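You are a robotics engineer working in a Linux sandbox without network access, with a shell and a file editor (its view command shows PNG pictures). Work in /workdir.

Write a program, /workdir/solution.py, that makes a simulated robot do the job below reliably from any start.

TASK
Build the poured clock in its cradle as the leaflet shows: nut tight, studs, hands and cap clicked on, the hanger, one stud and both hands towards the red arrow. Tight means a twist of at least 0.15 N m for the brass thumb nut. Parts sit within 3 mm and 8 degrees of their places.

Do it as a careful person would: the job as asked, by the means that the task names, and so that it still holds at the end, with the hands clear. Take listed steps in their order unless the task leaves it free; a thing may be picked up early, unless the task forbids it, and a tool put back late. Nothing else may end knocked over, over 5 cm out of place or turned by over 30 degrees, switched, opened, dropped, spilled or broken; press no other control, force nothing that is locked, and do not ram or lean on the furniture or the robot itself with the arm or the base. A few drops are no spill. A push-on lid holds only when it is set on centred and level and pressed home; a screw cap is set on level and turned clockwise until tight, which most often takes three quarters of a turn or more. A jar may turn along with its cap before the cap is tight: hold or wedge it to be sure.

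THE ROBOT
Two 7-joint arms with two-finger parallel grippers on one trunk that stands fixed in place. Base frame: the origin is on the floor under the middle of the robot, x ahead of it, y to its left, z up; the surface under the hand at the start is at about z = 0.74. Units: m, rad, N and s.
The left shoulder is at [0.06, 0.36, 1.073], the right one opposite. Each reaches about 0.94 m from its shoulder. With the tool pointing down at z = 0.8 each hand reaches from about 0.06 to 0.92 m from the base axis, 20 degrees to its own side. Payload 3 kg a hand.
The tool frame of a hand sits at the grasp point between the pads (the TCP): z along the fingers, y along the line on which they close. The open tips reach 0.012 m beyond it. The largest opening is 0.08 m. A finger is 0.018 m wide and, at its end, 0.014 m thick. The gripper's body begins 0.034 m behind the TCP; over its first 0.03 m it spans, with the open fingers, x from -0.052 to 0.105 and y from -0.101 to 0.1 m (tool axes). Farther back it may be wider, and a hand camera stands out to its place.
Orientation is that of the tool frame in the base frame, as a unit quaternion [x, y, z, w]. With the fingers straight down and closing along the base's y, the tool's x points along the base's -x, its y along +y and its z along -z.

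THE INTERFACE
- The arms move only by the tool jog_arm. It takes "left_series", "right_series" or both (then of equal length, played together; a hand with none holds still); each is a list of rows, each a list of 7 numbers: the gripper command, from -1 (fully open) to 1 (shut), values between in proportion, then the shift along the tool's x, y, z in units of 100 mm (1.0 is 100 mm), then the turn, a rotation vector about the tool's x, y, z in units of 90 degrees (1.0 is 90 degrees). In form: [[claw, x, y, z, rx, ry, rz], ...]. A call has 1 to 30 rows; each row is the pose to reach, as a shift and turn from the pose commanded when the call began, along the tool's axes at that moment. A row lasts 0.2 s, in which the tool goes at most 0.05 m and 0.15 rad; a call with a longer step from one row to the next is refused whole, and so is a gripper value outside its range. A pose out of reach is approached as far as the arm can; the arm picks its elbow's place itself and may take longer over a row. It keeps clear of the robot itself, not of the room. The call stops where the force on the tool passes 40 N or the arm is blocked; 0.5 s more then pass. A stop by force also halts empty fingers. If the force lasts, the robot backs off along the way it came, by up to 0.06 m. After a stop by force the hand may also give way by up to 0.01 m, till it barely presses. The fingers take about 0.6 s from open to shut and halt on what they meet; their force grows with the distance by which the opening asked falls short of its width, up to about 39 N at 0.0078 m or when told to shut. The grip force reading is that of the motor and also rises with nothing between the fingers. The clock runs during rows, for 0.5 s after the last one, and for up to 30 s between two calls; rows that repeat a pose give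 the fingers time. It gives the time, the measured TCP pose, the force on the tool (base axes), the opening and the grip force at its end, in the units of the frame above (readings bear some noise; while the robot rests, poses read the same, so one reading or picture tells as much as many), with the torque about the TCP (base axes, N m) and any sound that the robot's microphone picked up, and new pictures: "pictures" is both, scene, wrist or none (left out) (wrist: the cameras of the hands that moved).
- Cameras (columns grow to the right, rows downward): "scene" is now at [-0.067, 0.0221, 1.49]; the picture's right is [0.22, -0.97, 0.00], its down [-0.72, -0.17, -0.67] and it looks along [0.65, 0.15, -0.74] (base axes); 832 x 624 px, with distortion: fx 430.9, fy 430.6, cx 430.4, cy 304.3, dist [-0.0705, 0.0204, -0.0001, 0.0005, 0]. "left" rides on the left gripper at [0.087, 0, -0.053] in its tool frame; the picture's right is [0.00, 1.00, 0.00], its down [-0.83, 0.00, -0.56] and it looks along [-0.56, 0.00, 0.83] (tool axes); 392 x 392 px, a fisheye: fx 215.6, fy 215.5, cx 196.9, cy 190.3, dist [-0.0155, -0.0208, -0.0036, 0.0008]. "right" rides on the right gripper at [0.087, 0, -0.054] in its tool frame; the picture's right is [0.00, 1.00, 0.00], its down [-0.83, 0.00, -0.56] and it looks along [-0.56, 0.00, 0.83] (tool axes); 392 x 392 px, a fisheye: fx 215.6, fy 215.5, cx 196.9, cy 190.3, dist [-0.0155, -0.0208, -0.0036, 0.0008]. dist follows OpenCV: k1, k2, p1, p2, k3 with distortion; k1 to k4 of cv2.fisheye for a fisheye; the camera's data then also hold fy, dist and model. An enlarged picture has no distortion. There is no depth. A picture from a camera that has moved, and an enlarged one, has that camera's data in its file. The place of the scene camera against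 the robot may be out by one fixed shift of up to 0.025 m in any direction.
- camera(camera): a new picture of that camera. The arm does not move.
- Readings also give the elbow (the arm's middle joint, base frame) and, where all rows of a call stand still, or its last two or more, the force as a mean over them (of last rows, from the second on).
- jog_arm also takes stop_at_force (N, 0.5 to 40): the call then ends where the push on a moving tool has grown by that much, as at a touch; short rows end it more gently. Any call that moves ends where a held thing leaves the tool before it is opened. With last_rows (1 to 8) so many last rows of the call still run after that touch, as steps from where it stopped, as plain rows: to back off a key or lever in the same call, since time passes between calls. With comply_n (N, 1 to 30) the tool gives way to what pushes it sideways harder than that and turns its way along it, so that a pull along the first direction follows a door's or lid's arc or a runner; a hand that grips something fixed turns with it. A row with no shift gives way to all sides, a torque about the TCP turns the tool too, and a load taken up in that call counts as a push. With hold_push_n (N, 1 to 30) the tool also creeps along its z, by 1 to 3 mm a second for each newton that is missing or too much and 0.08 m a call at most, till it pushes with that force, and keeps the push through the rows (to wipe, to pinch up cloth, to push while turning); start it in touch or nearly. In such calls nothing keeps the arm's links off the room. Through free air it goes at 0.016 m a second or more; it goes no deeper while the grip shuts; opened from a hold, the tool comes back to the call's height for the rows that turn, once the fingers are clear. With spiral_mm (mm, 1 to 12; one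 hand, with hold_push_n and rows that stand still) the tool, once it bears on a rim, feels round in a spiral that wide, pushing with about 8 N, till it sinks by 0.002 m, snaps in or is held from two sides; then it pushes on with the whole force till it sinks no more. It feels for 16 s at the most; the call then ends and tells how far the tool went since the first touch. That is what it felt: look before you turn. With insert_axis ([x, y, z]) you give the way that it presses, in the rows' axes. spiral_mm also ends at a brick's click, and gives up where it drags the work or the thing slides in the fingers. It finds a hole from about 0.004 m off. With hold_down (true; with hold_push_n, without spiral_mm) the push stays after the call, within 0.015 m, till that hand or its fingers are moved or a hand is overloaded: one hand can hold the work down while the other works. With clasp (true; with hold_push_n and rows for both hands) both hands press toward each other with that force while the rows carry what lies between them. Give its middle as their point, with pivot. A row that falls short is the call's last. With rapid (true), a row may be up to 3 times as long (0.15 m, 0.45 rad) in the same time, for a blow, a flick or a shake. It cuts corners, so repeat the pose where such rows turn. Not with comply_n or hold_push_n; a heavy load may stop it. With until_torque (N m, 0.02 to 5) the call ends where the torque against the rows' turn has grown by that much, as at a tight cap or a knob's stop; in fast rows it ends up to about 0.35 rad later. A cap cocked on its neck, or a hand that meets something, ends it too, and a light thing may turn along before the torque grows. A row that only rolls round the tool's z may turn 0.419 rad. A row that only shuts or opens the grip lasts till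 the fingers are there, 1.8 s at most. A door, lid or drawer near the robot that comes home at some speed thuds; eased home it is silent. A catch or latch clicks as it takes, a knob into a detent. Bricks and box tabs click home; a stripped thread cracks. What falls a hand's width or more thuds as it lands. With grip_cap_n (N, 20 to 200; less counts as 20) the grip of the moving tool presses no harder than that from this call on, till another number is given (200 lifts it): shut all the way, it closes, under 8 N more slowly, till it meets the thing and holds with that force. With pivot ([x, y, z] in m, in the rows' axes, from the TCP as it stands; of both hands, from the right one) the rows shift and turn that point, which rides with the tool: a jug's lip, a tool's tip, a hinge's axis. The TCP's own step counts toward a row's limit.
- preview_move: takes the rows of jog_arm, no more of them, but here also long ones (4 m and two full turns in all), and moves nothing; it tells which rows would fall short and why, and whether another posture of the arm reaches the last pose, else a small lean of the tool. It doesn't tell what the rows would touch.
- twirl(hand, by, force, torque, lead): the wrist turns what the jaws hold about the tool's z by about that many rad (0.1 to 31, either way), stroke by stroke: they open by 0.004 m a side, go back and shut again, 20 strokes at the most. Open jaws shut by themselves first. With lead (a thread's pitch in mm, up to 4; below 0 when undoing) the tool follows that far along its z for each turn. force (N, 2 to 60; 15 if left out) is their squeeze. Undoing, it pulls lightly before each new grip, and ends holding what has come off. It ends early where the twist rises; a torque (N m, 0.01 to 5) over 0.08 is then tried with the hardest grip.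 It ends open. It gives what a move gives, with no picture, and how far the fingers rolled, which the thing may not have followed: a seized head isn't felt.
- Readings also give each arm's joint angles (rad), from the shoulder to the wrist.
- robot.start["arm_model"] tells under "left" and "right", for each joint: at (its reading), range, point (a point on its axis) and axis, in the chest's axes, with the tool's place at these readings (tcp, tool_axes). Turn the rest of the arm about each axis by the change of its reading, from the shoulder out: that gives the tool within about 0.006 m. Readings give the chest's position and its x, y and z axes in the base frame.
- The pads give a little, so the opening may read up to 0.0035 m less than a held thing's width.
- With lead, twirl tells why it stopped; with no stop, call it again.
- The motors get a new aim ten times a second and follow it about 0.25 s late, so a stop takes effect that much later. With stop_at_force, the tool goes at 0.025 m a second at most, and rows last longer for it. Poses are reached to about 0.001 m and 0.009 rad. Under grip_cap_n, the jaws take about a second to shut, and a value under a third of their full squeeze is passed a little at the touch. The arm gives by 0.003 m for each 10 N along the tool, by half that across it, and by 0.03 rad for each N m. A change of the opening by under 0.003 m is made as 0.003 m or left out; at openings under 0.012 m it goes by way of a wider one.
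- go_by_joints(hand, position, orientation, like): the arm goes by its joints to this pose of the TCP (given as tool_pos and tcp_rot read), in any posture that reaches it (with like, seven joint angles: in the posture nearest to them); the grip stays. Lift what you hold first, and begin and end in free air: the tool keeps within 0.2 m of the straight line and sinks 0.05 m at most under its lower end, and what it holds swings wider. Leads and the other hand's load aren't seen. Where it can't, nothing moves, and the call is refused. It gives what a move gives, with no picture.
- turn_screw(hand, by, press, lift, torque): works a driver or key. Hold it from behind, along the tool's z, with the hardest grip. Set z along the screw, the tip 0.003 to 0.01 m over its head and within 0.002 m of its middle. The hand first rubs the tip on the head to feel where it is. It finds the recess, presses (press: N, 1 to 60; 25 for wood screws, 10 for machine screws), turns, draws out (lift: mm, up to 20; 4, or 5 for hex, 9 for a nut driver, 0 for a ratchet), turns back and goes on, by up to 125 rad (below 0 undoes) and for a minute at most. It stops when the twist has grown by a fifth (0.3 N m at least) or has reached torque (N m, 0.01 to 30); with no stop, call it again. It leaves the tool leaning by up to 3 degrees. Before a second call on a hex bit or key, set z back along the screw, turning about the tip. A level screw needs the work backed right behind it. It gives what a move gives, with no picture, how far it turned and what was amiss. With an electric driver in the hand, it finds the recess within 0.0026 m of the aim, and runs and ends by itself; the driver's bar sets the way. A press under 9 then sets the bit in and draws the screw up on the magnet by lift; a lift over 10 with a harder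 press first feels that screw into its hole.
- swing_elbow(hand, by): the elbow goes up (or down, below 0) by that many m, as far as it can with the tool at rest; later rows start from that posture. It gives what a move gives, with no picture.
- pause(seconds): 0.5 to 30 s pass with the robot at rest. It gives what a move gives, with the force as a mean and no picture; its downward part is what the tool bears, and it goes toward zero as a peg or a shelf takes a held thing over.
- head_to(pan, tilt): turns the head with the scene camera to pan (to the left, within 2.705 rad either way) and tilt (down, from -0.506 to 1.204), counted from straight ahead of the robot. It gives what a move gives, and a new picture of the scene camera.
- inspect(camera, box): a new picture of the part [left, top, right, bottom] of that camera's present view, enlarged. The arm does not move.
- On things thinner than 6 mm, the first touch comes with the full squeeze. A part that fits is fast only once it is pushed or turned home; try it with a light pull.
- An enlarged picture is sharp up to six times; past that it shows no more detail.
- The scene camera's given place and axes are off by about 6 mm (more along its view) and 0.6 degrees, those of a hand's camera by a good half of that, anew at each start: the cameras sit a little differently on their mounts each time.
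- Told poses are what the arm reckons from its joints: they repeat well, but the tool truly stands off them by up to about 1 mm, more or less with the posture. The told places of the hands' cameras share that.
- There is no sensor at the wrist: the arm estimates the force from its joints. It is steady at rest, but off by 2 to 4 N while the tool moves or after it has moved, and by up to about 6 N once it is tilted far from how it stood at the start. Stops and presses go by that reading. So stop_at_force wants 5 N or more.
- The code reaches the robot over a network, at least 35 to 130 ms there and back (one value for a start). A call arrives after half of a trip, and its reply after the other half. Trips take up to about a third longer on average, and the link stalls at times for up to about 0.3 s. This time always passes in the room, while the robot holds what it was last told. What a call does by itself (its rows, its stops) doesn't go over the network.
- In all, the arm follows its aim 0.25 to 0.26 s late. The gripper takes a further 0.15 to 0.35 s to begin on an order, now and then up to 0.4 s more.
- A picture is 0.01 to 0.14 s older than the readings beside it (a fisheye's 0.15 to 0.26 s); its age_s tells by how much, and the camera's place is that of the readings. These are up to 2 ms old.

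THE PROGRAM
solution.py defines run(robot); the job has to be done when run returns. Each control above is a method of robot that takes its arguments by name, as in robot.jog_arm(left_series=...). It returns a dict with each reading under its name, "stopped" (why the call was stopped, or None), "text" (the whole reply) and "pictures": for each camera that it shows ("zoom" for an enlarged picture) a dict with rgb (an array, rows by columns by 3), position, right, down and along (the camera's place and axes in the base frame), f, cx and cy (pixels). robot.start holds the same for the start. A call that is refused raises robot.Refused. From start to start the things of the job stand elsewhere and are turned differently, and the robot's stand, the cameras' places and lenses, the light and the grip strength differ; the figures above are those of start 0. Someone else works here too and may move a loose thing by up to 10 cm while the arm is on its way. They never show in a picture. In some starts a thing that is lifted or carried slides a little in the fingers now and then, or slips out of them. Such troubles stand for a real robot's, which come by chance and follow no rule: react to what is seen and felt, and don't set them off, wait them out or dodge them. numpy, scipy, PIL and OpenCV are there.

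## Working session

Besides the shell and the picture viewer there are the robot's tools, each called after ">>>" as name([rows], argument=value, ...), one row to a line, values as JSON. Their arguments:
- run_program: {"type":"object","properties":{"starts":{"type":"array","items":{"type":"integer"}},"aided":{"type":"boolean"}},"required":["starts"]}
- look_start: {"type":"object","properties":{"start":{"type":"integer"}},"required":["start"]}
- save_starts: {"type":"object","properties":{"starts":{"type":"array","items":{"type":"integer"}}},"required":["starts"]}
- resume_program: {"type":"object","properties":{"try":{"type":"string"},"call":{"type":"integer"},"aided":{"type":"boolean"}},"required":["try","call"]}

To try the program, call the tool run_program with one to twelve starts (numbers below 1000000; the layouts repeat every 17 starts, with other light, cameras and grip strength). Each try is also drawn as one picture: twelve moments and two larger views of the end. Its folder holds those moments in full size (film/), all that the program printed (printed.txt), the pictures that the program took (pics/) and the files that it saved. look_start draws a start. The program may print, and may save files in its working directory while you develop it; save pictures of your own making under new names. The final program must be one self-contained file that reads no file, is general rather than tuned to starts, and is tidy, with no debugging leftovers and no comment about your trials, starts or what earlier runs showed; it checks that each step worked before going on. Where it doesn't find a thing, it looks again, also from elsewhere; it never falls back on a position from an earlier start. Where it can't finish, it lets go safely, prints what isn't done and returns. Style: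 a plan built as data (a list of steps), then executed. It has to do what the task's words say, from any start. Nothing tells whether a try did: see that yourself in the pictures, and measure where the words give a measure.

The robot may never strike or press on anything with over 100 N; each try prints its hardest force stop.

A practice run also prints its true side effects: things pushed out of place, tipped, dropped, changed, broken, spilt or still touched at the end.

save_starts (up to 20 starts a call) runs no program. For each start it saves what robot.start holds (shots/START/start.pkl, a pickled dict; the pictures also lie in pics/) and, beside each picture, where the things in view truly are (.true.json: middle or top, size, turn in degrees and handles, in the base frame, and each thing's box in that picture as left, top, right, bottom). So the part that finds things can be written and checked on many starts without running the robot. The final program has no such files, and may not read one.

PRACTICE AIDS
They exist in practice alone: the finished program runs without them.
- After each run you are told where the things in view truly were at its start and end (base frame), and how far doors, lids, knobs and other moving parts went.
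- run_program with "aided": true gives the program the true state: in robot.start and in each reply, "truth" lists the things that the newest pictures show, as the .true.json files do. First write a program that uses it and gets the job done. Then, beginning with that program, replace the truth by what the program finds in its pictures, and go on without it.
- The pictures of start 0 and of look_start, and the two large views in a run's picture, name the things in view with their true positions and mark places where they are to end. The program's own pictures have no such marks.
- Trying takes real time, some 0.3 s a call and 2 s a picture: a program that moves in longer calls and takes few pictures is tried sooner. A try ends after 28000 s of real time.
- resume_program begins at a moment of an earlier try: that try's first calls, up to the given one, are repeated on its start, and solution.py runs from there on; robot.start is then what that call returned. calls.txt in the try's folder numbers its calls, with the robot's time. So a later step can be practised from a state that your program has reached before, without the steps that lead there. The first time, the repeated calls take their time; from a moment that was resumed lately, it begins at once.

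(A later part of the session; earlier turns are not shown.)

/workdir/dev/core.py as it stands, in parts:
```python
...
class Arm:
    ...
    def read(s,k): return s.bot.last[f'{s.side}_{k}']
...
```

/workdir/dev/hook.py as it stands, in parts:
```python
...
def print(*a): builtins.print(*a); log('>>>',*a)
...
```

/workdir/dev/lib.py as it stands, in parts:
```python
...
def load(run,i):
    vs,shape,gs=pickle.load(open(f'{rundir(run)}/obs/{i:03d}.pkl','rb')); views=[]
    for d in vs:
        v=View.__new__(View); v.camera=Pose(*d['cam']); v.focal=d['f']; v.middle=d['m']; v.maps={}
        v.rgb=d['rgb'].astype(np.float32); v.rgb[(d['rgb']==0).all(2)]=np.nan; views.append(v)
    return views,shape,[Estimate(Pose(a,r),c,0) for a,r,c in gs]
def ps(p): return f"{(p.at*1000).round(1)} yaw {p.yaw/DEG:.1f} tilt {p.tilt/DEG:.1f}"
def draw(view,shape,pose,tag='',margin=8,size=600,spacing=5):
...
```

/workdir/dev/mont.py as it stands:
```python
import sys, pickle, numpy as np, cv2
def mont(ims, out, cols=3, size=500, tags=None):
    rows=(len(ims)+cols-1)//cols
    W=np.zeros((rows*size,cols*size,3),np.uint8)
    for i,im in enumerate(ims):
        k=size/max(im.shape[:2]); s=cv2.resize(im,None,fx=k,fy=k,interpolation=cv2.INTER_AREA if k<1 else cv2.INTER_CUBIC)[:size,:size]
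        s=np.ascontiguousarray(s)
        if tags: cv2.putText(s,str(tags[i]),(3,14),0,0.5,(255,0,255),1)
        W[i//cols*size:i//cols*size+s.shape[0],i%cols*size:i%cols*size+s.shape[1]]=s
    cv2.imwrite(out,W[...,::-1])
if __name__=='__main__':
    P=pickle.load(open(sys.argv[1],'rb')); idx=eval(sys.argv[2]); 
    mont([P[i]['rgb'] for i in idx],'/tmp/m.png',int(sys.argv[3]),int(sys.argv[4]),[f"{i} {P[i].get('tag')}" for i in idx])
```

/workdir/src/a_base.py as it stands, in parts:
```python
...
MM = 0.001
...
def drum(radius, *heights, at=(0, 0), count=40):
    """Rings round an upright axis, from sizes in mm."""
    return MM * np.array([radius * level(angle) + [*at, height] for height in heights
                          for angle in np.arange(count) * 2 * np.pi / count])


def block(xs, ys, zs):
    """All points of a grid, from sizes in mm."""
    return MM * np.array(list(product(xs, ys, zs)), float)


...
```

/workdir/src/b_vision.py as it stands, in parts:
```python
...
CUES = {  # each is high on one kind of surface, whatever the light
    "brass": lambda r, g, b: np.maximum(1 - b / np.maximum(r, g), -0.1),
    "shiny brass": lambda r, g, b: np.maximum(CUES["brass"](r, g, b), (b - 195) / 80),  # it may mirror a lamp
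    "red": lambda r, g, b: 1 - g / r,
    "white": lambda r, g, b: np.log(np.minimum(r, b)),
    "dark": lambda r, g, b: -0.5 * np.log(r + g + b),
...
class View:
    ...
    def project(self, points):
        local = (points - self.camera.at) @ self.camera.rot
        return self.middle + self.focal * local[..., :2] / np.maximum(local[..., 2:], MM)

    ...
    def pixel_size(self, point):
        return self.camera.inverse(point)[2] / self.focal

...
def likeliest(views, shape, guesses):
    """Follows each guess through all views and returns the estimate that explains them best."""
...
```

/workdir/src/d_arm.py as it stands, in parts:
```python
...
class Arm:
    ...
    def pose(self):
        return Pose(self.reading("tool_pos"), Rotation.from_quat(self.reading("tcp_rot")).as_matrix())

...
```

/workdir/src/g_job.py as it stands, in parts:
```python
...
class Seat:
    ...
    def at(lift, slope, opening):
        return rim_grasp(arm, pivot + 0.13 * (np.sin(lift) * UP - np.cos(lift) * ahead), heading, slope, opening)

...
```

```bash
cd /workdir; cat dev/mk dev/hook.py dev/lg dev/ob dev/lib.py dev/ed.py dev/t20.py; ls runs | tail -20
```

```text
#!/bin/bash
# mk [final] | mk LAST ATTEMPTS [RUN FIRST]
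cd /workdir
if [ "$1" = final ]; then cat src/[a-z]_*.py > solution.py; exit; fi
{ cat src/[a-z]_*.py dev/hook.py; echo "LAST=${1:-99}; ATTEMPTS=${2:-ATTEMPTS}; RESUME='$3'; FIRST=${4:-0}; SAVE=${SAVE:-1}"; [ -n "$EXTRA" ] && cat $EXTRA; } > solution.py
python3 -m py_compile solution.py && rm -rf __pycache__
[ -n "$3" ] && grep "=== step $4 " runs/$3/log.txt
exit 0


# ---- dev only
import pickle, builtins, time, traceback, os, io, sys, copy
np.set_printoptions(precision=4, suppress=True, linewidth=250)
_log=open('log.txt','w'); os.makedirs('obs',exist_ok=True)
D=dict(calls=0,obs=0,quiet=0,truth={},t0=time.time(),views=[])
def log(*a): builtins.print(*a,file=_log,flush=True)
def print(*a): builtins.print(*a); log('>>>',*a)
def ps(p): return f"{(p.at*1000).round(1)} yaw {p.yaw/DEG:.1f} tilt {p.tilt/DEG:.1f}"
def ts(p): return f"{(p.at*1000).round(1)} hd {wrap(bearing(p.rot[:,1])-np.pi/2)/DEG:.0f} ln {np.arcsin(p.rot[2,0])/DEG:.0f} rl {np.arcsin(p.rot[2,1])/DEG:.0f}"
def who():
    f=sys._getframe(2); out=[]
    while f:
        n=f.f_code.co_name
        if n not in ('follow','call','zoom','wrapped','run','carry_out','<module>','<lambda>','<listcomp>','<genexpr>','move') and f.f_code.co_filename==who.__code__.co_filename: out.append(n)
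        f=f.f_back
    return '<'.join(out[:2])
def patch(obj,name):
    def deco(fn):
        old=obj[name] if isinstance(obj,dict) else getattr(obj,name)
        def wrapped(*a,**k): return fn(old,*a,**k)
        if isinstance(obj,dict): obj[name]=wrapped
        else: setattr(obj,name,wrapped)
    return deco
@patch(Rig,'call')
def _(old,self,control,**k):
    D['calls']+=1; r=old(self,control,**k); D['last']=r
    for t in r.get('truth') or []: D['truth'].setdefault(D['calls'],[]).append(t)
    if control not in('inspect','camera'):
        side=k.get('hand') or ('left' if 'left_series' in k else 'right'); arm=self.arms[side=='right']
        extra=(r['stopped'] or '')[:60]+' '+str(r.get('heard') or '')+(f" rolled {r.get('fingers rolled')} M{r[side+'_moment']}" if control=='twirl' else '')
        log(f"{D['calls']} {r['time']:.0f}s {who().replace('_<','')} {side[0]} {ts(arm.pose)} F{arm.force.round(0)} w{arm.reading('grip_width')*1000:.1f} {extra}"+(f" J{np.round(arm.reading('joint angles'),1)} e{arm.reading('elbow')[2]:.2f}" if 'travel' in who() or control=='go_by_joints' else ''))
        for l in r['text'].split('\n'):
            if 'out of reach' in l or 'left the' in l or 'slid' in l or 'slip' in l: log('   !!',l)
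    return r
def overlay(view,shape,pose,tag):
    im=cv2.resize(np.nan_to_num(view.rgb,nan=90).clip(0,255).astype(np.uint8),None,fx=1.5,fy=1.5,interpolation=cv2.INTER_CUBIC)
    for p in view.project(view.outline(shape,pose,6).points):
        if abs(p).max()<3000: cv2.circle(im,tuple(((p+0.5)*1.5-0.5).round().astype(int).tolist()),1,(0,255,0),-1)
    cv2.putText(im,tag,(3,20),0,0.7,(255,0,255),2); cv2.imwrite(f"obs/{D['obs']:03d}.jpg",im[...,::-1]); D['obs']+=1
def near_truth(pose):
    if not D['truth']: return ''
    T=D['truth'][max(D['truth'])]
    if max(D['truth'])<D['calls']: return ''
    T=sorted((t for t in T if 'board' not in t['name'] and 'leaf' not in t['name']),key=lambda t:norm(np.array(t['centre'])-pose.at))[:2]
    return ' || '+' '.join(f"{t['name'].split()[-2 if 'hand' in t['name'] else -1]}{(np.array(t['centre'])*1000).round().astype(int).tolist()}y{wrap((t['yaw']+90)*DEG)/DEG:.0f}t{t['tilt']}" for t in T)
def record(views,shape,first,e):
    if SAVE: pickle.dump(([dict(rgb=np.nan_to_num(v.rgb,nan=0).round().clip(0,255).astype(np.uint8),cam=(v.camera.at,v.camera.rot),f=v.focal,m=v.middle) for v in views],shape,[(g.pose.at,g.pose.rot,g.cov) for g in first]),open(f"obs/{D['obs']:03d}.pkl",'wb'))
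@patch(globals(),'observe')
def _(old,view,shape,est):
    e=old(view,shape,est)
    if not D['quiet']:
        log(f"   obs{D['obs']} {who().replace('_<','')} s{e.support:.2f} {ps(e.pose)} d{((e.pose.at-est.pose.at)*1000).round(1)}{near_truth(e.pose) if e.pose.at[2]>.5 else ''}"); record([view],shape,[est],e); overlay(view,shape,e.pose,f"{D['obs']} {e.support:.2f}")
    return e
@patch(globals(),'likeliest')
def _(old,views,shape,guesses):
    D['quiet']+=1
    try: e=old(views,shape,guesses)
    finally: D['quiet']-=1
    log(f"   obs{D['obs']} {who().replace('_<','')} s{e.support:.2f} {ps(e.pose)} d{((e.pose.at-guesses[0].pose.at)*1000).round(1)}{near_truth(e.pose)}"); record(views,shape,guesses,e)
    for v in views: overlay(v,shape,e.pose,f"{D['obs']} {e.support:.2f}")
    return e
@patch(globals(),'plan_route')
def _(old,arms,terrain,part,start,goals,leans):
    t=time.time(); r=old(arms,terrain,part,start,goals,leans)
    log(f"   route {time.time()-t:.1f}s",'none' if not r else f"{r.arm.side} cost {r.cost:.2f} mid {(r.hold(part.middle)*1000).round(1)} pick {ts(r.pick)} place {ts(r.place)}"); return r
@patch(Head,'refresh')
def _(old,self):
    old(self); S=self.survey
    log('   survey',' '.join(f"{k[:3]}:{','.join(str((p.at[:2]*1000).round().astype(int).tolist()) for p in v)}" for k,v in S.things.items() if v).replace(', ',' '))
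    im=np.nan_to_num(np.fmax.reduce([v.sample(BENCH) for v in self.views])).clip(0,255).astype(np.uint8)
    for k,v in S.things.items():
        for p in v: cv2.circle(im,tuple(int(c) for c in cells(p.at))[::-1],int(PARTS[k].width*500)+5,(0,255,0) if k=='stud' else (255,0,255),1)
    cv2.imwrite(f"obs/survey{D['calls']:04d}.jpg",im[::-1,::-1,::-1])
@patch(Job,'read_skew')
def _(old,self,*a):
    r=old(self,*a); log(f"   skew {self.skew/DEG:.1f} (clock yaw {self.clock.yaw/DEG:.1f})"); return r
SEATS=[None]+[st.seats[0] for st in PLAN[1:4]]+STUD_HOLES+[st.seats[0] for st in PLAN[8:]]
def dump(o,f):
    def enc(o):
        if isinstance(o,Seat): return ('@seat',SEATS.index(o))
        if isinstance(o,Pose): return ('@pose',o.at,o.rot)
        if isinstance(o,list): return [enc(x) for x in o]
        return o
    j=o; pickle.dump(dict(start=D['start'],calls=D['calls'],job={k:enc(v) for k,v in vars(j).items() if k not in('rig','arms','head','terrain')},heights=cv2.imencode('.png',((j.terrain.heights-TABLE)*10000).astype(np.uint16))[1],
        arms=[{k:enc(v) for k,v in vars(a).items() if k in('aim','doubt','samples','lens','opening','load','hold')} for a in j.arms],
        head=j.head and {k:enc(v) for k,v in vars(j.head).items() if k in('lessons','optics','told','camera')}),open(f,'wb'))
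def restore(robot,f):
    s=pickle.load(open(f,'rb'))
    def dec(o):
        if isinstance(o,tuple) and o and isinstance(o[0],str): return SEATS[o[1]] if o[0]=='@seat' else Pose(o[1],o[2])
        return [dec(x) for x in o] if isinstance(o,list) else o
    class Fake: start=s['start']
    j=Job(Fake); j.rig.robot=robot; D['start']=s['start']; D['calls']=s['calls']
    j.rig.readings=robot.start if 'left_tool_pos' in robot.start else j.rig.call('pause',seconds=0.5)
    vars(j).update({k:dec(v) for k,v in s['job'].items()}); j.terrain=Terrain(cv2.imdecode(s['heights'],-1)/10000+TABLE)
    for a,v in zip(j.arms,s['arms']): vars(a).update({k:dec(x) for k,x in v.items()})
    if s['head']: j.head=Head.__new__(Head); vars(j.head).update({k:dec(v) for k,v in s['head'].items()},rig=j.rig)
    return j
_Job=Job
@patch(Job,'carry_out')
def _(old,self,step):
    i=[s is step for s in PLAN].index(True)
    if i<FIRST or i>LAST: return True
    dump(self,f'state{i}.pkl'); log(f"=== step {i} at call {D['calls']} real {time.time()-D['t0']:.0f}s: {step.text}"); return old(self,step)
_run=run
def run(robot):
    global Job
    D['robot']=robot; D['start']=dict(robot.start)
    if RESUME: j=restore(robot,f'/workdir/runs/{RESUME}/state{FIRST}.pkl'); Job=lambda r:j
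    try: _run(robot)
    except Exception: print(traceback.format_exc()[-1500:])
    log(f"=== end at call {D['calls']} real {time.time()-D['t0']:.0f}s")
#!/bin/bash
# lg RUN [FIRSTSTEP [LASTSTEP]] : compact log
d=$(ls -d /workdir/runs/*$1* | tail -1)
sed -n "/=== step ${2:-[0-9]*} /,/=== step $((${3:-98}+1)) /p" $d/log.txt | grep -v "travel<\|rise<\|grip<\|let_go<${X:+\|$X}" | sed 's/stopped in row [0-9]* ([a-z]* hand): the force on the tool changed.*/TOUCH/; s/  */ /g; s/\[ /[/g; s/-0\b/0/g; s/\. /,/g; s/\.\]/]/g; s/identify<measure/ident/; s/check_load/load/; s/ tilt / t/; s/ yaw / y/' | cut -c1-${W:-150}
#!/usr/bin/env python3
import sys,glob,cv2,os
sys.path.insert(0,'/workdir/dev')
from mont import mont
run=sorted(glob.glob('/workdir/runs/*'+sys.argv[1]))[-1]; idx=list(eval(sys.argv[2])); idx=[i for i in idx if os.path.exists(f'{run}/obs/{i:03d}.jpg')]
mont([cv2.imread(f'{run}/obs/{i:03d}.jpg')[...,::-1] for i in idx],'/tmp/m.png',int(sys.argv[3]) if len(sys.argv)>3 else 4,int(sys.argv[4]) if len(sys.argv)>4 else 400)
import sys,glob,pickle,os
sys.path.insert(0,'/workdir/dev')
exec(''.join(open(f).read() for f in sorted(glob.glob('/workdir/src/[a-z]_*.py'))))
np.set_printoptions(precision=2, suppress=True, linewidth=200)
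from mont import mont
def rundir(s): return sorted(glob.glob('/workdir/runs/*'+s))[-1]
def load(run,i):
    vs,shape,gs=pickle.load(open(f'{rundir(run)}/obs/{i:03d}.pkl','rb')); views=[]
    for d in vs:
        v=View.__new__(View); v.camera=Pose(*d['cam']); v.focal=d['f']; v.middle=d['m']; v.maps={}
        v.rgb=d['rgb'].astype(np.float32); v.rgb[(d['rgb']==0).all(2)]=np.nan; views.append(v)
    return views,shape,[Estimate(Pose(a,r),c,0) for a,r,c in gs]
def ps(p): return f"{(p.at*1000).round(1)} yaw {p.yaw/DEG:.1f} tilt {p.tilt/DEG:.1f}"
def draw(view,shape,pose,tag='',margin=8,size=600,spacing=5):
    px=view.project(pose(points_of(shape))); m=margin*MM/view.pixel_size(pose.at)
    c=(px.min(0)+px.max(0))/2; h=np.ptp(px,axis=0).max()/2+m; k=size/(2*h)
    M=np.array([[k,0,size/2-k*c[0]],[0,k,size/2-k*c[1]]])
    im=cv2.warpAffine(np.nan_to_num(view.rgb,nan=90).clip(0,255).astype(np.uint8),M,(size,size),flags=cv2.INTER_CUBIC)
    for p in view.project(view.outline(shape,pose,spacing).points):
        q=M@[*p,1]
        if abs(q).max()<3000: cv2.circle(im,tuple(q.round().astype(int).tolist()),1,(0,255,0),-1)
    cv2.putText(im,tag,(3,20),0,0.7,(255,0,255),2); return im
def tune(make,p0,cases,step=0.3,rounds=3):
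    """cases: list of (views,guess). coordinate search on mean squared edge offsets"""
    def score(p):
        sh=make(*p); t=0
        for views,g in cases:
            e=g
            for v in views: e=observe(v,sh,e)
            for v in views:
                o=v.outline(sh,e.pose,2); off,cl,vis=v.edges(o,5); t+=(cl/(1+(off/1.0)**2)).sum()/(vis.sum()+5)
        return t/sum(len(c[0]) for c in cases)
    p=list(p0); best=score(p)
    for r in range(rounds):
        for i in range(len(p)):
            for sg in (1,-1):
                while True:
                    q=list(p); q[i]+=sg*step; s=score(q)
                    if s<=best: break
                    p,best=q,s
        step/=2
    return np.round(p,2),best
def edit(f,*pairs):
    f='/workdir/src/'+f if '/' not in f else f
    s=open(f).read()
    for p in pairs:
        assert s.count(p[0])==1,(s.count(p[0]),p[0])
        if len(p)==2: s=s.replace(*p)
        else:
            i=s.index(p[0]); j=s.index(p[1],i); s=s[:i]+p[2]+s[j:]
    open(f,'w').write(s)
exec(open('/workdir/dev/lib.py').read())
import json,time
def ts(p): return f"hd {wrap(bearing(p.rot[:,1])-np.pi/2)/DEG:.0f} ln {np.arcsin(p.rot[2,0])/DEG:.0f} rl {np.arcsin(p.rot[2,1])/DEG:.0f}"
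def mock(n):
    class R: start=pickle.load(open(f'/workdir/shots/{n}/start.pkl','rb'))
    j=Job(R); T=json.load(open(f'/workdir/shots/{n}/pics/000_scene.true.json'))['things']
    t=[t for t in T if 'cradle' in t['name']][0]; yaw=(t['yaw']+90)*DEG
    j.clock=flat(np.array([*t['centre'][:2],TABLE])-0.015*level(yaw),yaw)
    j.terrain=Terrain(np.full(BENCH.shape[:2],TABLE),[j.clock(s) for _,s in BASE+POSTS]+[j.clock(drum(85,52)),j.clock(drum(11,77))])
    return j,T
def rs(r,part): return 'none' if not r else f"{r.arm.side[0]} {r.cost:.1f} mid{(r.hold(part.middle)*1000).round()[::2]} [{ts(r.pick)}]>[{ts(r.place)}]"
if __name__=='__main__':
  part=PARTS['stud']
  for n in eval(sys.argv[1]):
    j,T=mock(n); spot=np.array([0.45,0,TABLE])
    lying=[pose@Pose(rot=turn(y=90*DEG)@turn(z=h))@Pose(-part.middle) for pose in spun(Pose(spot+6.5*MM*UP)) for h in (0,np.pi)]
    print(n,j.clock.at[:2])
    for seat in STUD_HOLES:
        rest=j.target(seat)+seat.proud*UP; t=time.time()
        r=plan_route(j.arms,j.terrain,part,lying,spun(rest),ALL_LEANS)
        print('   ',round(bearing(rest.at-j.clock.at)/DEG),rs(r,part),f'{time.time()-t:.1f}s')
026_start26
026_start27
026_start29
026_start32
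027_start4
028_start4
029_start4
030_start4
031_start4
032_start4
033_start4
034_start4
035_start1
035_start2
036_start1
037_start1
038_start0
038_start2
038_start3
038_start8
```

```bash
cd /workdir; W=190 dev/lg 038_start2 8 9 | head -120
```

```text
=== step 8 at call 353 real 838s: yellow hand clicked on, to the arrow
 survey fac:[718 75] stu:[703 73],[637 90] yel:[660 -191] whi:[667 -251] cap:[807 -341]
 obs85 ident s0.94 [657.2 -189.6 757.4] y4.3 t0.3 d[-2.9 1.5 0.4] || yellow[675, -188, 759]y4t0 white[689, -247, 759]y4t0
 route 0.2s right cost 1.47 mid [2,0,10] pick [658.4 -189.5 769.6] hd 4 ln -5 rl 0 place [711.2 73.3 817.4] hd -15 ln -5 rl 0
 obs87 sight<pick s0.91 [657.5 -190.7 757.5] y4.3 t1.1 d[0.3 -1.1 0.1] || yellow[675, -188, 759]y4t0 white[689, -247, 759]y4t0
 obs88 sight<pick s0.72 [657.6 -189.4 756.9] y4.2 t1.5 d[0.1 1.3 0.6] || yellow[675, -188, 759]y4t0 white[689, -247, 759]y4t0
369 892s lower<pick r [658.5 -189,776.6] hd 4 ln -5 rl 0 F[2,2,0] w26.1 
370 894s lower<pick r [658.8 -189.3 768.6] hd 4 ln -5 rl 0 F[0,2,-1] w26.1 
 obs89 load<sight s0.88 [2.1 0.2 11.3] y-178.8 t174.9 d[0.1 0.2 0.3]
 obs90 sight<insert s0.84 [710,73,804.5] y-15.4 t0.0 d[0,0.5 0.7] || nut[711, 75, 796]y-3t0 movement[720, 72, 794]y-15t0
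 obs91 load<sight s0.68 [2.1 0.3 11.6] y-178.5 t175.0 d[0,0.2 0.3]
 obs92 sight<insert s0.80 [710.7 74.8 803.7] y-15.5 t0.0 d[0.6 1.8 0.8] || nut[711, 75, 796]y-3t0 movement[720, 72, 794]y-15t0
377 906s insert<seat_part r [711.2 74.3 831.3] hd -14 ln -5 rl 0 F[3,1,-1] w14.9 
378 908s lower<insert r [712.3 74.4 824,] hd -14 ln -5 rl 0 F[1,1,0] w14.9 TOUCH
380 910s insert<seat_part r [710.5 74.4 832.1] hd -14 ln -5 rl 0 F[1,2,-2] w14.9 
381 911s lower<insert r [710.3 74.9 828.9] hd -14 ln -5 rl 0 F[-1,1,-2] w14.9 TOUCH
383 913s insert<seat_part r [712.2 73.7 831.4] hd -14 ln -5 rl 0 F[-1,2,-3] w14.9 
384 916s lower<insert r [712.9 74.1 819.2] hd -14 ln -5 rl 0 F[2,2,1] w14.9 stopped in row 11 (right hand): the force on the tool change 
386 918s insert<seat_part r [711.4 73.3 831.9] hd -14 ln -5 rl 0 F[0,2,-1] w14.9 
387 920s lower<insert r [711.3 73.2 815.8] hd -14 ln -5 rl 0 F[0,3,-1] w14.9 
 obs93 glance<click_on s0.57 [706.2 75.8 804.4] y-29.2 t0.3 d[-4.4 1,0.1] || nut[711, 74, 796]y-3t0 face[711, 74, 789]y-14t0
>>> yellow hand clicked on, to the arrow: the yellow hand is not in its place
 survey fac:[718 73] yel:[716 72] whi:[666 -250] cap:[806 -341]
 obs94 ident s0.53 [708.8 72.9 805.1] y-31.1 t5.2 d[-1.3 0.7 0.2] || nut[711, 74, 796]y-3t0 movement[719, 71, 794]y-15t0
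 survey fac:[718 74] yel:[716 72] whi:[666 -250] cap:[806 -341]
 obs96 ident s0.63 [709.8 73.7 803.3] y-33.1 t1.2 d[-6,2,3.3] || nut[711, 74, 796]y-3t0 movement[719, 71, 794]y-15t0
 route 0.3s left cost 3.13 mid [0,0,11] pick [710,73.5 814.8] hd -33 ln 1 rl 0 place [710.1 73.6 818.3] hd -15 ln 0 rl 0
 obs98 sight<pick s0.62 [709.5 73.5 804.4] y-32.8 t2.7 d[0.2 0.2 1.1] || nut[711, 74, 796]y-3t0 movement[719, 71, 794]y-15t0
 obs99 sight<pick s0.56 [710.4 74,804,] y-32.2 t4.0 d[0.8 0.5 0.4] || nut[711, 74, 796]y-3t0 movement[719, 71, 794]y-15t0
421 995s lower<pick l [711.2 73.8 824.6] hd -33 ln 1 rl 0 F[0,-1,0] w26.1 
422 997s lower<pick l [710.9 73.5 816.9] hd -33 ln 1 rl 0 F[0,-2,0] w26.1 
 obs100 load<sight s0.79 [0.2 0.3 12.4] y-179.5 t176.3 d[0.2 0.3 0.6]
 obs101 sight<insert s0.82 [709.8 71.9 804.1] y-15.5 t0.0 d[0.3 -1.6 0.3] || nut[711, 74, 796]y-3t0 movement[719, 71, 794]y-15t0
 obs102 load<sight s0.70 [0.2 0.4 12.6] y-179.3 t176.9 d[0,0.1 0.2]
 obs103 sight<insert s0.60 [710.2 73.5 803.1] y-15.5 t0.0 d[0.4 1.6 -1,] || nut[711, 74, 796]y-3t0 movement[719, 71, 794]y-15t0
429 1009s insert<seat_part l [710.3 73.4 832.3] hd -15 ln -3 rl 0 F[0,0,0] w14.9 
430 1012s lower<insert l [710.2 73.3 816.6] hd -15 ln -3 rl 0 F[0,0,1] w14.9 
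 obs104 glance<click_on s0.55 [705.4 74.4 804.2] y-14.4 t0.4 d[-4.9 0.9 0.3] || nut[711, 74, 796]y-3t0 face[711, 74, 789]y-14t0
>>> yellow hand clicked on, to the arrow: the yellow hand is not in its place
 survey fac:[717 74] yel:[716 74] whi:[666 -250] cap:[807 -341]
 obs105 ident s0.37 [707.1 75.2 804.7] y-16.3 t1.9 d[-3,1.7 0.5] || nut[711, 74, 796]y-3t0 face[711, 74, 789]y-14t0
 survey fac:[717 74] yel:[715 73] whi:[666 -250] cap:[807 -341]
 obs107 ident s0.52 [707.4 75,804.5] y-15.8 t1.4 d[-7.6 2.1 4.5] || nut[711, 74, 796]y-3t0 face[711, 74, 789]y-14t0
>>> yellow hand clicked on, to the arrow: the yellow hand is not where it was seen
 survey fac:[717 74] yel:[716 73] whi:[666 -250] cap:[807 -341]
 obs109 ident s0.58 [706.8 74.4 802.8] y-17.1 t0.4 d[-9.1 1.4 2.8] || nut[711, 74, 796]y-3t0 face[711, 74, 789]y-14t0
>>> yellow hand clicked on, to the arrow: the yellow hand is not where it was seen
>>> Not done: yellow hand clicked on, to the arrow; white hand clicked on, to the arrow; cap clicked on
=== end at call 465 real 1019s
```

```bash
cd /workdir; W=190 dev/lg 038_start0 8 10 | head -90
```

```text
=== step 8 at call 353 real 839s: yellow hand clicked on, to the arrow
 survey fac:[719 158] stu:[704 154] yel:[624 -85] whi:[626 -145] cap:[622 174],[696 -203]
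 obs80 ident s0.91 [621.8 -85.1 757.5] y0.1 t0.5 d[-1.7 0,0.5] || yellow[640, -85, 759]y0t0 white[649, -145, 759]y0t0
 route 0.2s left cost 1.92 mid [0,0,10] pick [621.9 -85,769.5] hd -180 ln 0 rl 0 place [712.7 154.5 818.5] hd -8 ln 0 rl 0
 obs82 sight<pick s0.91 [623.4 -83.9 758.3] y0.1 t1.0 d[1.7 1.1 0.8] || yellow[640, -85, 759]y0t0 white[649, -145, 759]y0t0
 obs83 sight<pick s0.87 [622.9 -85.4 757.7] y0.1 t1.5 d[0.6 -1.5 0.6] || yellow[640, -85, 759]y0t0 white[649, -145, 759]y0t0
373 895s lower<pick l [622.9 -85.7 777.5] hd 180 ln 0 rl 0 F[0,0,1] w26.0 
374 897s lower<pick l [623.1 -85,769.7] hd -180 ln 0 rl 0 F[2,0,2] w26.0 
 obs84 load<sight s0.25 [0,0.2 12.1] y3.2 t178.3 d[0,0.2 0.1]
 obs85 load<sight s0.70 [0.9 0,12.8] y-12.5 t176.8 d[0.9 0,0.7]
 obs86 sight<insert s0.84 [711.1 152.4 805.3] y172.1 t0.0 d[-1.6 -2.1 0.3] || nut[711, 155, 796]y-114t0 movement[702, 156, 794]y171t0
 obs87 load<sight s0.71 [0.9 0.1 12.7] y-12.7 t177.0 d[0.1 0.1 0.1]
 obs88 sight<insert s0.68 [711.6 155.2 803.9] y172.1 t0.0 d[0.4 2.7 -1.4] || nut[711, 155, 796]y-114t0 movement[702, 156, 794]y171t0
382 917s insert<seat_part l [711.1 155,834.2] hd -20 ln 3 rl -1 F[2,1,1] w14.6 
383 920s lower<insert l [711.2 155,820.2] hd -20 ln 3 rl -1 F[2,0,-1] w14.6 TOUCH
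 obs89 glance<click_on s0.61 [710.2 155.3 806.8] y170.9 t0.4 d[-1.3 0.1 1.1] || nut[711, 155, 796]y-114t0 movement[702, 156, 794]y172t0
390 929s lower<press l [709.3 155.1 826,] hd -15 ln 0 rl 0 F[1,0,0] w9.1 
391 930s lower<press l [710.6 155.7 821.3] hd -15 ln 0 rl 0 F[1,1,4] w9.1 
392 931s press<click_on l [710.5 155.5 821.1] hd -15 ln 0 rl 0 F[1,2,9] w9.1 
393 932s press<click_on l [710.7 155.2 819.9] hd -15 ln 0 rl 0 F[0,0,11] w9.1 snap
=== step 9 at call 394 real 913s: white hand clicked on, to the arrow
 survey fac:[719 158] yel:[708 158] whi:[625 -145] cap:[621 174],[695 -203]
 obs90 ident s0.95 [621.5 -145,757.6] y0.0 t0.6 d[-3.9 0.3 0.6] || white[649, -145, 759]y0t0 cap[696, -203, 753]y-41t0
 route 0.1s left cost 0.89 mid [0,0,10] pick [621.7 -145,769.6] hd 180 ln -1 rl 0 place [712.7 154.5 824.3] hd -8 ln 0 rl 0
 obs92 sight<pick s0.88 [623.5 -143.5 758.6] y0.1 t1.4 d[2,1.4 1,] || white[649, -145, 759]y0t0 cap[696, -203, 753]y-41t0
 obs93 sight<pick s0.93 [623.6 -145.4 758,] y0.0 t2.3 d[0,-1.8 0.5] || white[649, -145, 759]y0t0 cap[696, -203, 753]y-41t0
413 979s lower<pick l [623.4 -145.4 777.9] hd 180 ln -1 rl 0 F[1,2,2] w26.0 
414 981s lower<pick l [623.9 -145.5 769.6] hd -180 ln -1 rl 0 F[1,0,2] w26.0 
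 obs94 load<sight s0.63 [0.1 0.1 11.6] y0.7 t179.4 d[0.3 0.1 0.1]
 obs95 sight<insert s0.87 [711.2 153.7 809.8] y170.3 t0.0 d[-1.5 0.8 -1,] || nut[711, 155, 796]y-113t0 movement[702, 156, 794]y172t0
 obs96 load<sight s0.80 [0.2 0.2 10.9] y0.9 t179.9 d[0.2 0.1 0.7]
 obs97 sight<insert s0.70 [711.3 155.3 809.2] y170.4 t0.0 d[0.1 1.6 0.7] || nut[711, 155, 796]y-113t0 movement[702, 156, 794]y172t0
422 999s insert<seat_part l [711.5 154.9 831.7] hd -9 ln 0 rl 0 F[2,0,1] w14.8 
423 1001s lower<insert l [711.3 155.1 822.4] hd -9 ln 0 rl 0 F[2,-2,2] w14.8 TOUCH
 obs98 glance<click_on s0.78 [710,155.8 813.4] y171.3 t0.2 d[-1.4 0.5 1.9] || nut[711, 155, 796]y-113t0 yellow[694, 158, 805]y170t0
430 1010s lower<press l [709.6 155.7 832.6] hd -15 ln 0 rl 0 F[0,1,1] w9.6 
431 1012s lower<press l [709.8 155.7 826.8] hd -15 ln 0 rl 0 F[0,-3,0] w9.6 TOUCH
432 1013s press<click_on l [710.4 155.4 826.6] hd -15 ln 0 rl 0 F[-2,-2,6] w9.6 
433 1014s press<click_on l [710.5 155.1 826.5] hd -15 ln 0 rl 0 F[-2,0,9] w9.6 
434 1015s press<click_on l [710.6 155,826.5] hd -15 ln 0 rl 0 F[-3,-1,12] w9.6 
435 1016s press<click_on l [710.9 155,825.5] hd -15 ln 0 rl 0 F[-5,2,18] w9.6 snap
=== step 10 at call 436 real 986s: cap clicked on
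 survey fac:[719 157] whi:[719 158] cap:[621 174],[695 -203]
 obs99 ident s0.90 [695.6 -203,749.4] y0.0 t0.1 d[0.1 0.1 0.4] || cap[696, -203, 753]y-41t0 stud[705, 84, 794]y92t0
 route 1.0s right cost 1.88 mid [6,0,12] pick [697.1 -202.6 766.6] hd 15 ln -20 rl 0 place [714,155.4 834,] hd 37 ln -20 rl 0
 obs101 sight<pick s0.92 [696.1 -203.9 749.4] y0.0 t0.0 d[0.5 0.9 0,] || cap[696, -203, 753]y-41t0 stud[705, 84, 794]y92t0
 obs102 sight<pick s0.92 [695.7 -202.9 749,] y0.0 t0.3 d[0.4 1,0.4] || cap[696, -203, 753]y-41t0 stud[705, 84, 794]y92t0
452 1051s lower<pick r [697.2 -202.7 775.4] hd 15 ln -20 rl 0 F[-1,-3,0] w23.1 
453 1053s lower<pick r [697.6 -202.5 766.7] hd 15 ln -20 rl 0 F[-1,0,-1] w23.1 
 obs103 load<sight s0.54 [7.8 0.2 15.8] y180.0 t160.0 d[0,0.2 0.2]
 obs104 load<sight s0.63 [7.4 0.2 18.4] y-180.0 t144.6 d[0.5 0.2 2.4]
 obs105 sight<insert s0.77 [711.7 151.8 814.4] y173.2 t0.0 d[-1,-2.7 0.4] || nut[712, 155, 796]y-113t0 yellow[694, 158, 805]y170t0
 obs106 load<sight s0.83 [7.9 0.1 15.7] y180.0 t162.0 d[0.1 0.1 0.1]
 obs107 sight<insert s0.71 [711.3 153.8 813.3] y172.9 t0.0 d[0.4 2,-1.1] || nut[712, 155, 796]y-113t0 cap[707, 151, 830]y-18t0
460 1066s insert<seat_part r [713.5 155.2 839.1] hd 37 ln -18 rl 0 F[0,0,-1] w11.7 
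461 1067s lower<insert r [713.4 155.4 831.9] hd 37 ln -18 rl 0 F[0,-1,-1] w11.7 
 obs108 glance<click_on s0.84 [710.2 154.9 816.8] y172.2 t0.2 d[-1.1 1.1 1.3] || cap[712, 154, 819]y-18t0 yellow[694, 157, 805]y170t0
471 1092s lower<press l [710.5 154.6 842,] hd -15 ln 0 rl 0 F[0,-1,1] w0.0 
472 1094s lower<press l [710.3 154.8 836.1] hd -15 ln 0 rl 0 F[1,0,1] w0.0 TOUCH
473 1095s press<click_on l [710.5 154.7 836,] hd -15 ln 0 rl 0 F[0,1,5] w0.0 
474 1096s press<click_on l [710.8 154.6 835.8] hd -15 ln 0 rl 0 F[-2,2,10] w0.0 
475 1097s press<click_on l [711.1 154.5 835.7] hd -15 ln 0 rl 0 F[-2,2,13] w0.0 
476 1098s press<click_on l [710.6 154.7 834.7] hd -15 ln 0 rl 0 F[-1,2,14] w0.0 snap
>>> The clock is built.
=== end at call 479 real 1059s
```

```bash
cd /workdir; cat > /tmp/v1.py <<'E'
exec(open('/workdir/dev/lib.py').read())
ims=[]
for run,i in (('038_start2',93),('038_start2',94),('038_start2',104),('038_start2',105),('038_start0',89),('038_start0',95),('038_start0',97),('038_start2',98)):
    vs,sh,gs=load(run,i)
    for v in vs[:1]:
        ims.append(draw(v,[(None,drum(12,0)+gs[0].pose.rot.T@np.zeros(3))]+[("brass",block([-12,44],[-12,12],[0]))],gs[0].pose,f'{i}',margin=4,size=400,spacing=4000) if 0 else None)
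        px=v.project(gs[0].pose.at[None])[0]; h=30*MM/v.pixel_size(gs[0].pose.at); k=400/(2*h)
        M=np.array([[k,0,200-k*px[0]],[0,k,200-k*px[1]]])
        ims[-1]=cv2.warpAffine(np.nan_to_num(v.rgb,nan=90).clip(0,255).astype(np.uint8),M,(400,400),flags=cv2.INTER_CUBIC)
mont(ims,'/tmp/m.png',4,400)
E
python3 /tmp/v1.py
```

```text
(no output)
```

View /tmp/m.png

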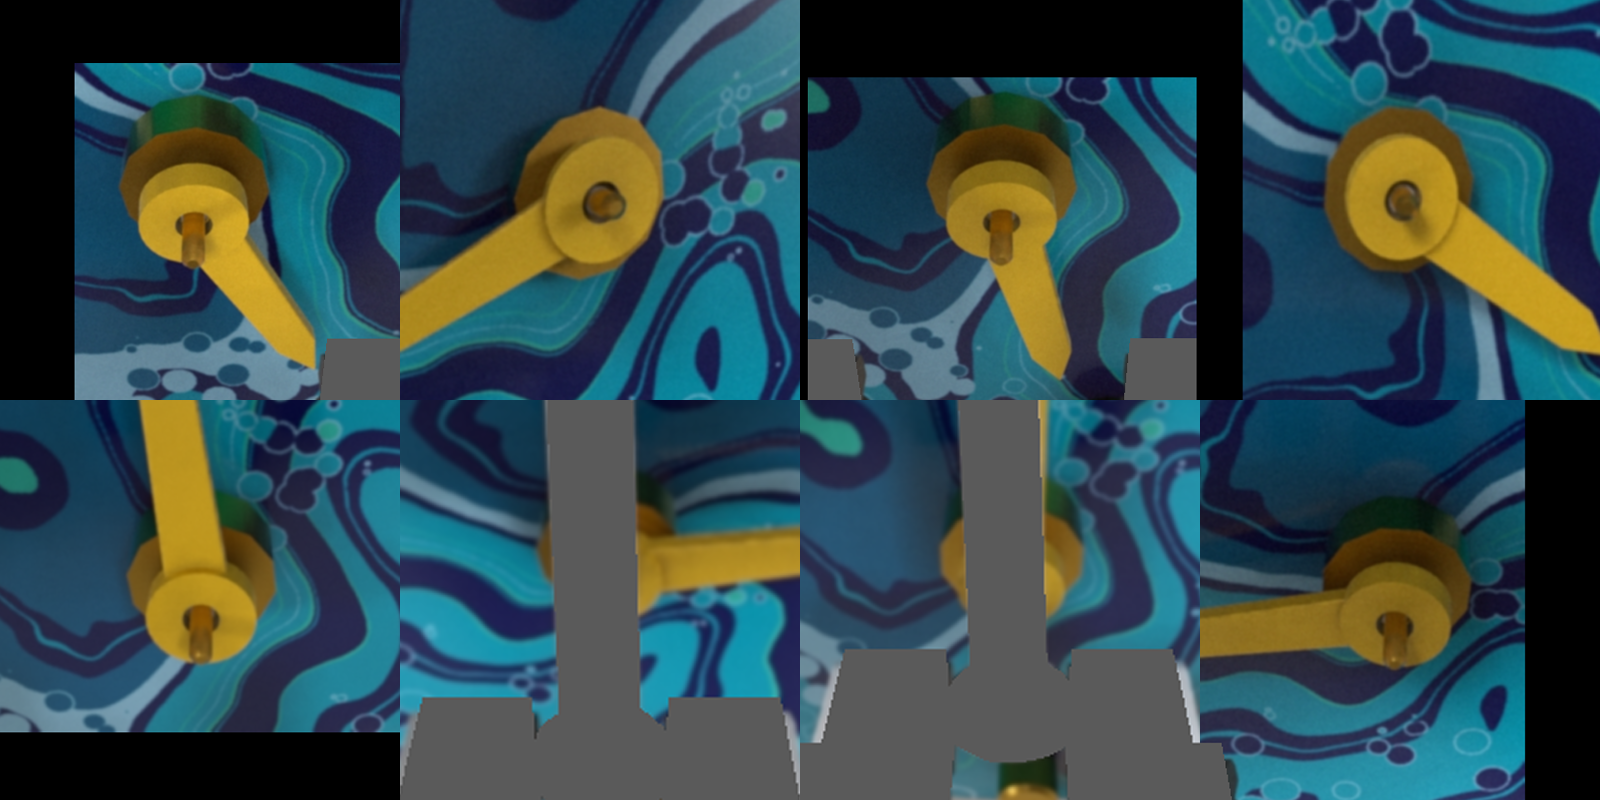

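```bash
cd /workdir; cat > /tmp/v2.py <<'E'
exec(open('/workdir/dev/lib.py').read())
CUES['yellow']=lambda r,g,b: np.maximum(np.minimum(r,g)-b,0)/200
ims=[]
for run,idx in (('038_start2',(85,87,88,89,91,93,94,96,98,99,100,104,105,107,109)),('038_start0',(80,82,83,85,87,89,95,97))):
  for i in idx:
    vs,sh,gs=load(run,i)
    sh2=[('yellow' if c=='brass' and (len(s)==12 or (len(s)==80 and abs(np.ptp(s[:,0])-0.0164)<0.0002)) else c,s) for c,s in sh]
    a=likeliest(vs,sh,gs); b=likeliest(vs,sh2,gs)
    print(run[-1],i,[c for c,_ in sh2],f'{a.support:.2f}',ps(a.pose),'|',f'{b.support:.2f}',ps(b.pose))
    if i in(93,94,104,105,107,109,89,95): ims.append(draw(vs[-1],sh2,b.pose,str(i),size=400))
mont(ims,'/tmp/m.png',4,400)
E
python3 /tmp/v2.py
```

```text
2 85 ['yellow', 'yellow'] 0.94 [ 657.2 -189.6  757.4] yaw 4.3 tilt 0.4 | 0.92 [ 657.5 -189.6  756.7] yaw 4.2 tilt 0.6
2 87 ['yellow', 'yellow'] 0.91 [ 657.5 -190.7  757.5] yaw 4.3 tilt 1.1 | 0.89 [ 657.6 -190.5  757.4] yaw 4.3 tilt 1.0
2 88 ['yellow', 'yellow'] 0.72 [ 657.6 -189.4  756.9] yaw 4.2 tilt 1.5 | 0.83 [ 657.7 -189.4  756.9] yaw 4.2 tilt 1.5
2 89 ['yellow', 'yellow'] 0.88 [ 2.1  0.2 11.3] yaw -178.8 tilt 174.9 | 0.82 [ 2.1  0.1 11.2] yaw -179.0 tilt 174.7
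2 91 ['yellow', 'yellow'] 0.68 [ 2.1  0.3 11.6] yaw -178.5 tilt 175.0 | 0.74 [ 2.1  0.2 11.5] yaw -178.7 tilt 175.0
2 93 ['yellow', 'yellow', None] 0.57 [706.2  75.8 804.4] yaw -29.2 tilt 0.3 | 0.64 [710.6  72.9 803.9] yaw -28.4 tilt 0.1
2 94 ['yellow', 'yellow'] 0.53 [708.8  72.9 805.1] yaw -31.1 tilt 5.2 | 0.79 [709.9  73.8 802.9] yaw -32.5 tilt 3.8
2 96 ['yellow', 'yellow'] 0.63 [709.8  73.7 803.3] yaw -33.2 tilt 1.2 | 0.81 [710.8  73.6 803.1] yaw -33.1 tilt 3.0
2 98 ['yellow', 'yellow'] 0.62 [709.5  73.5 804.4] yaw -32.8 tilt 2.7 | 0.80 [710.7  74.1 803.1] yaw -32.8 tilt 3.3
2 99 ['yellow', 'yellow'] 0.57 [710.4  74.  804. ] yaw -32.2 tilt 4.0 | 0.71 [710.6  73.6 804.4] yaw -31.9 tilt 4.7
2 100 ['yellow', 'yellow'] 0.78 [ 0.2  0.3 12.4] yaw -179.5 tilt 176.2 | 0.81 [ 0.2  0.4 12.4] yaw -179.5 tilt 176.1
2 104 ['yellow', 'yellow', None] 0.55 [705.4  74.4 804.2] yaw -14.4 tilt 0.4 | 0.53 [711.4  73.  803.6] yaw -16.3 tilt 0.2
2 105 ['yellow', 'yellow'] 0.36 [707.1  75.2 804.9] yaw -16.3 tilt 2.0 | 0.85 [709.8  73.4 804.4] yaw -16.6 tilt 5.7
2 107 ['yellow', 'yellow'] 0.52 [707.4  75.  804.5] yaw -15.8 tilt 1.4 | 0.87 [709.8  73.7 804.7] yaw -16.5 tilt 5.4
2 109 ['yellow', 'yellow'] 0.58 [706.8  74.4 802.8] yaw -17.1 tilt 0.4 | 0.81 [710.2  73.2 804.1] yaw -17.1 tilt 4.7
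0 80 ['yellow', 'yellow'] 0.91 [621.8 -85.1 757.6] yaw 0.1 tilt 0.5 | 0.93 [621.9 -84.9 757. ] yaw -0.0 tilt 0.6
0 82 ['yellow', 'yellow'] 0.91 [623.4 -83.9 758.3] yaw 0.0 tilt 1.0 | 0.89 [623.3 -84.3 757.9] yaw 0.1 tilt 1.1
0 83 ['yellow', 'yellow'] 0.87 [622.9 -85.4 757.7] yaw 0.1 tilt 1.5 | 0.82 [623.1 -85.4 757.8] yaw 0.0 tilt 1.4
0 85 ['yellow', 'yellow'] 0.71 [-1.  -0.  12.8] yaw -12.5 tilt 176.7 | 0.78 [-0.9  0.1 12.7] yaw -12.3 tilt 177.2
0 87 ['yellow', 'yellow'] 0.71 [-0.9  0.1 12.7] yaw -12.7 tilt 177.0 | 0.79 [-1.   0.1 12.6] yaw -12.6 tilt 177.2
0 89 ['yellow', 'yellow', None] 0.61 [710.2 155.3 806.8] yaw 170.9 tilt 0.4 | 0.62 [711.2 155.5 806.3] yaw 171.6 tilt 0.4
0 95 ['brass', 'yellow', 'yellow', None, 'brass'] 0.87 [711.2 153.7 809.8] yaw 170.3 tilt 0.0 | 0.87 [711.4 154.  809.3] yaw 170.3 tilt 0.0
0 97 ['brass', 'yellow', 'yellow', None, 'brass'] 0.70 [711.3 155.3 809.2] yaw 170.4 tilt 0.0 | 0.56 [711.3 155.1 809.1] yaw 170.7 tilt 0.0
```

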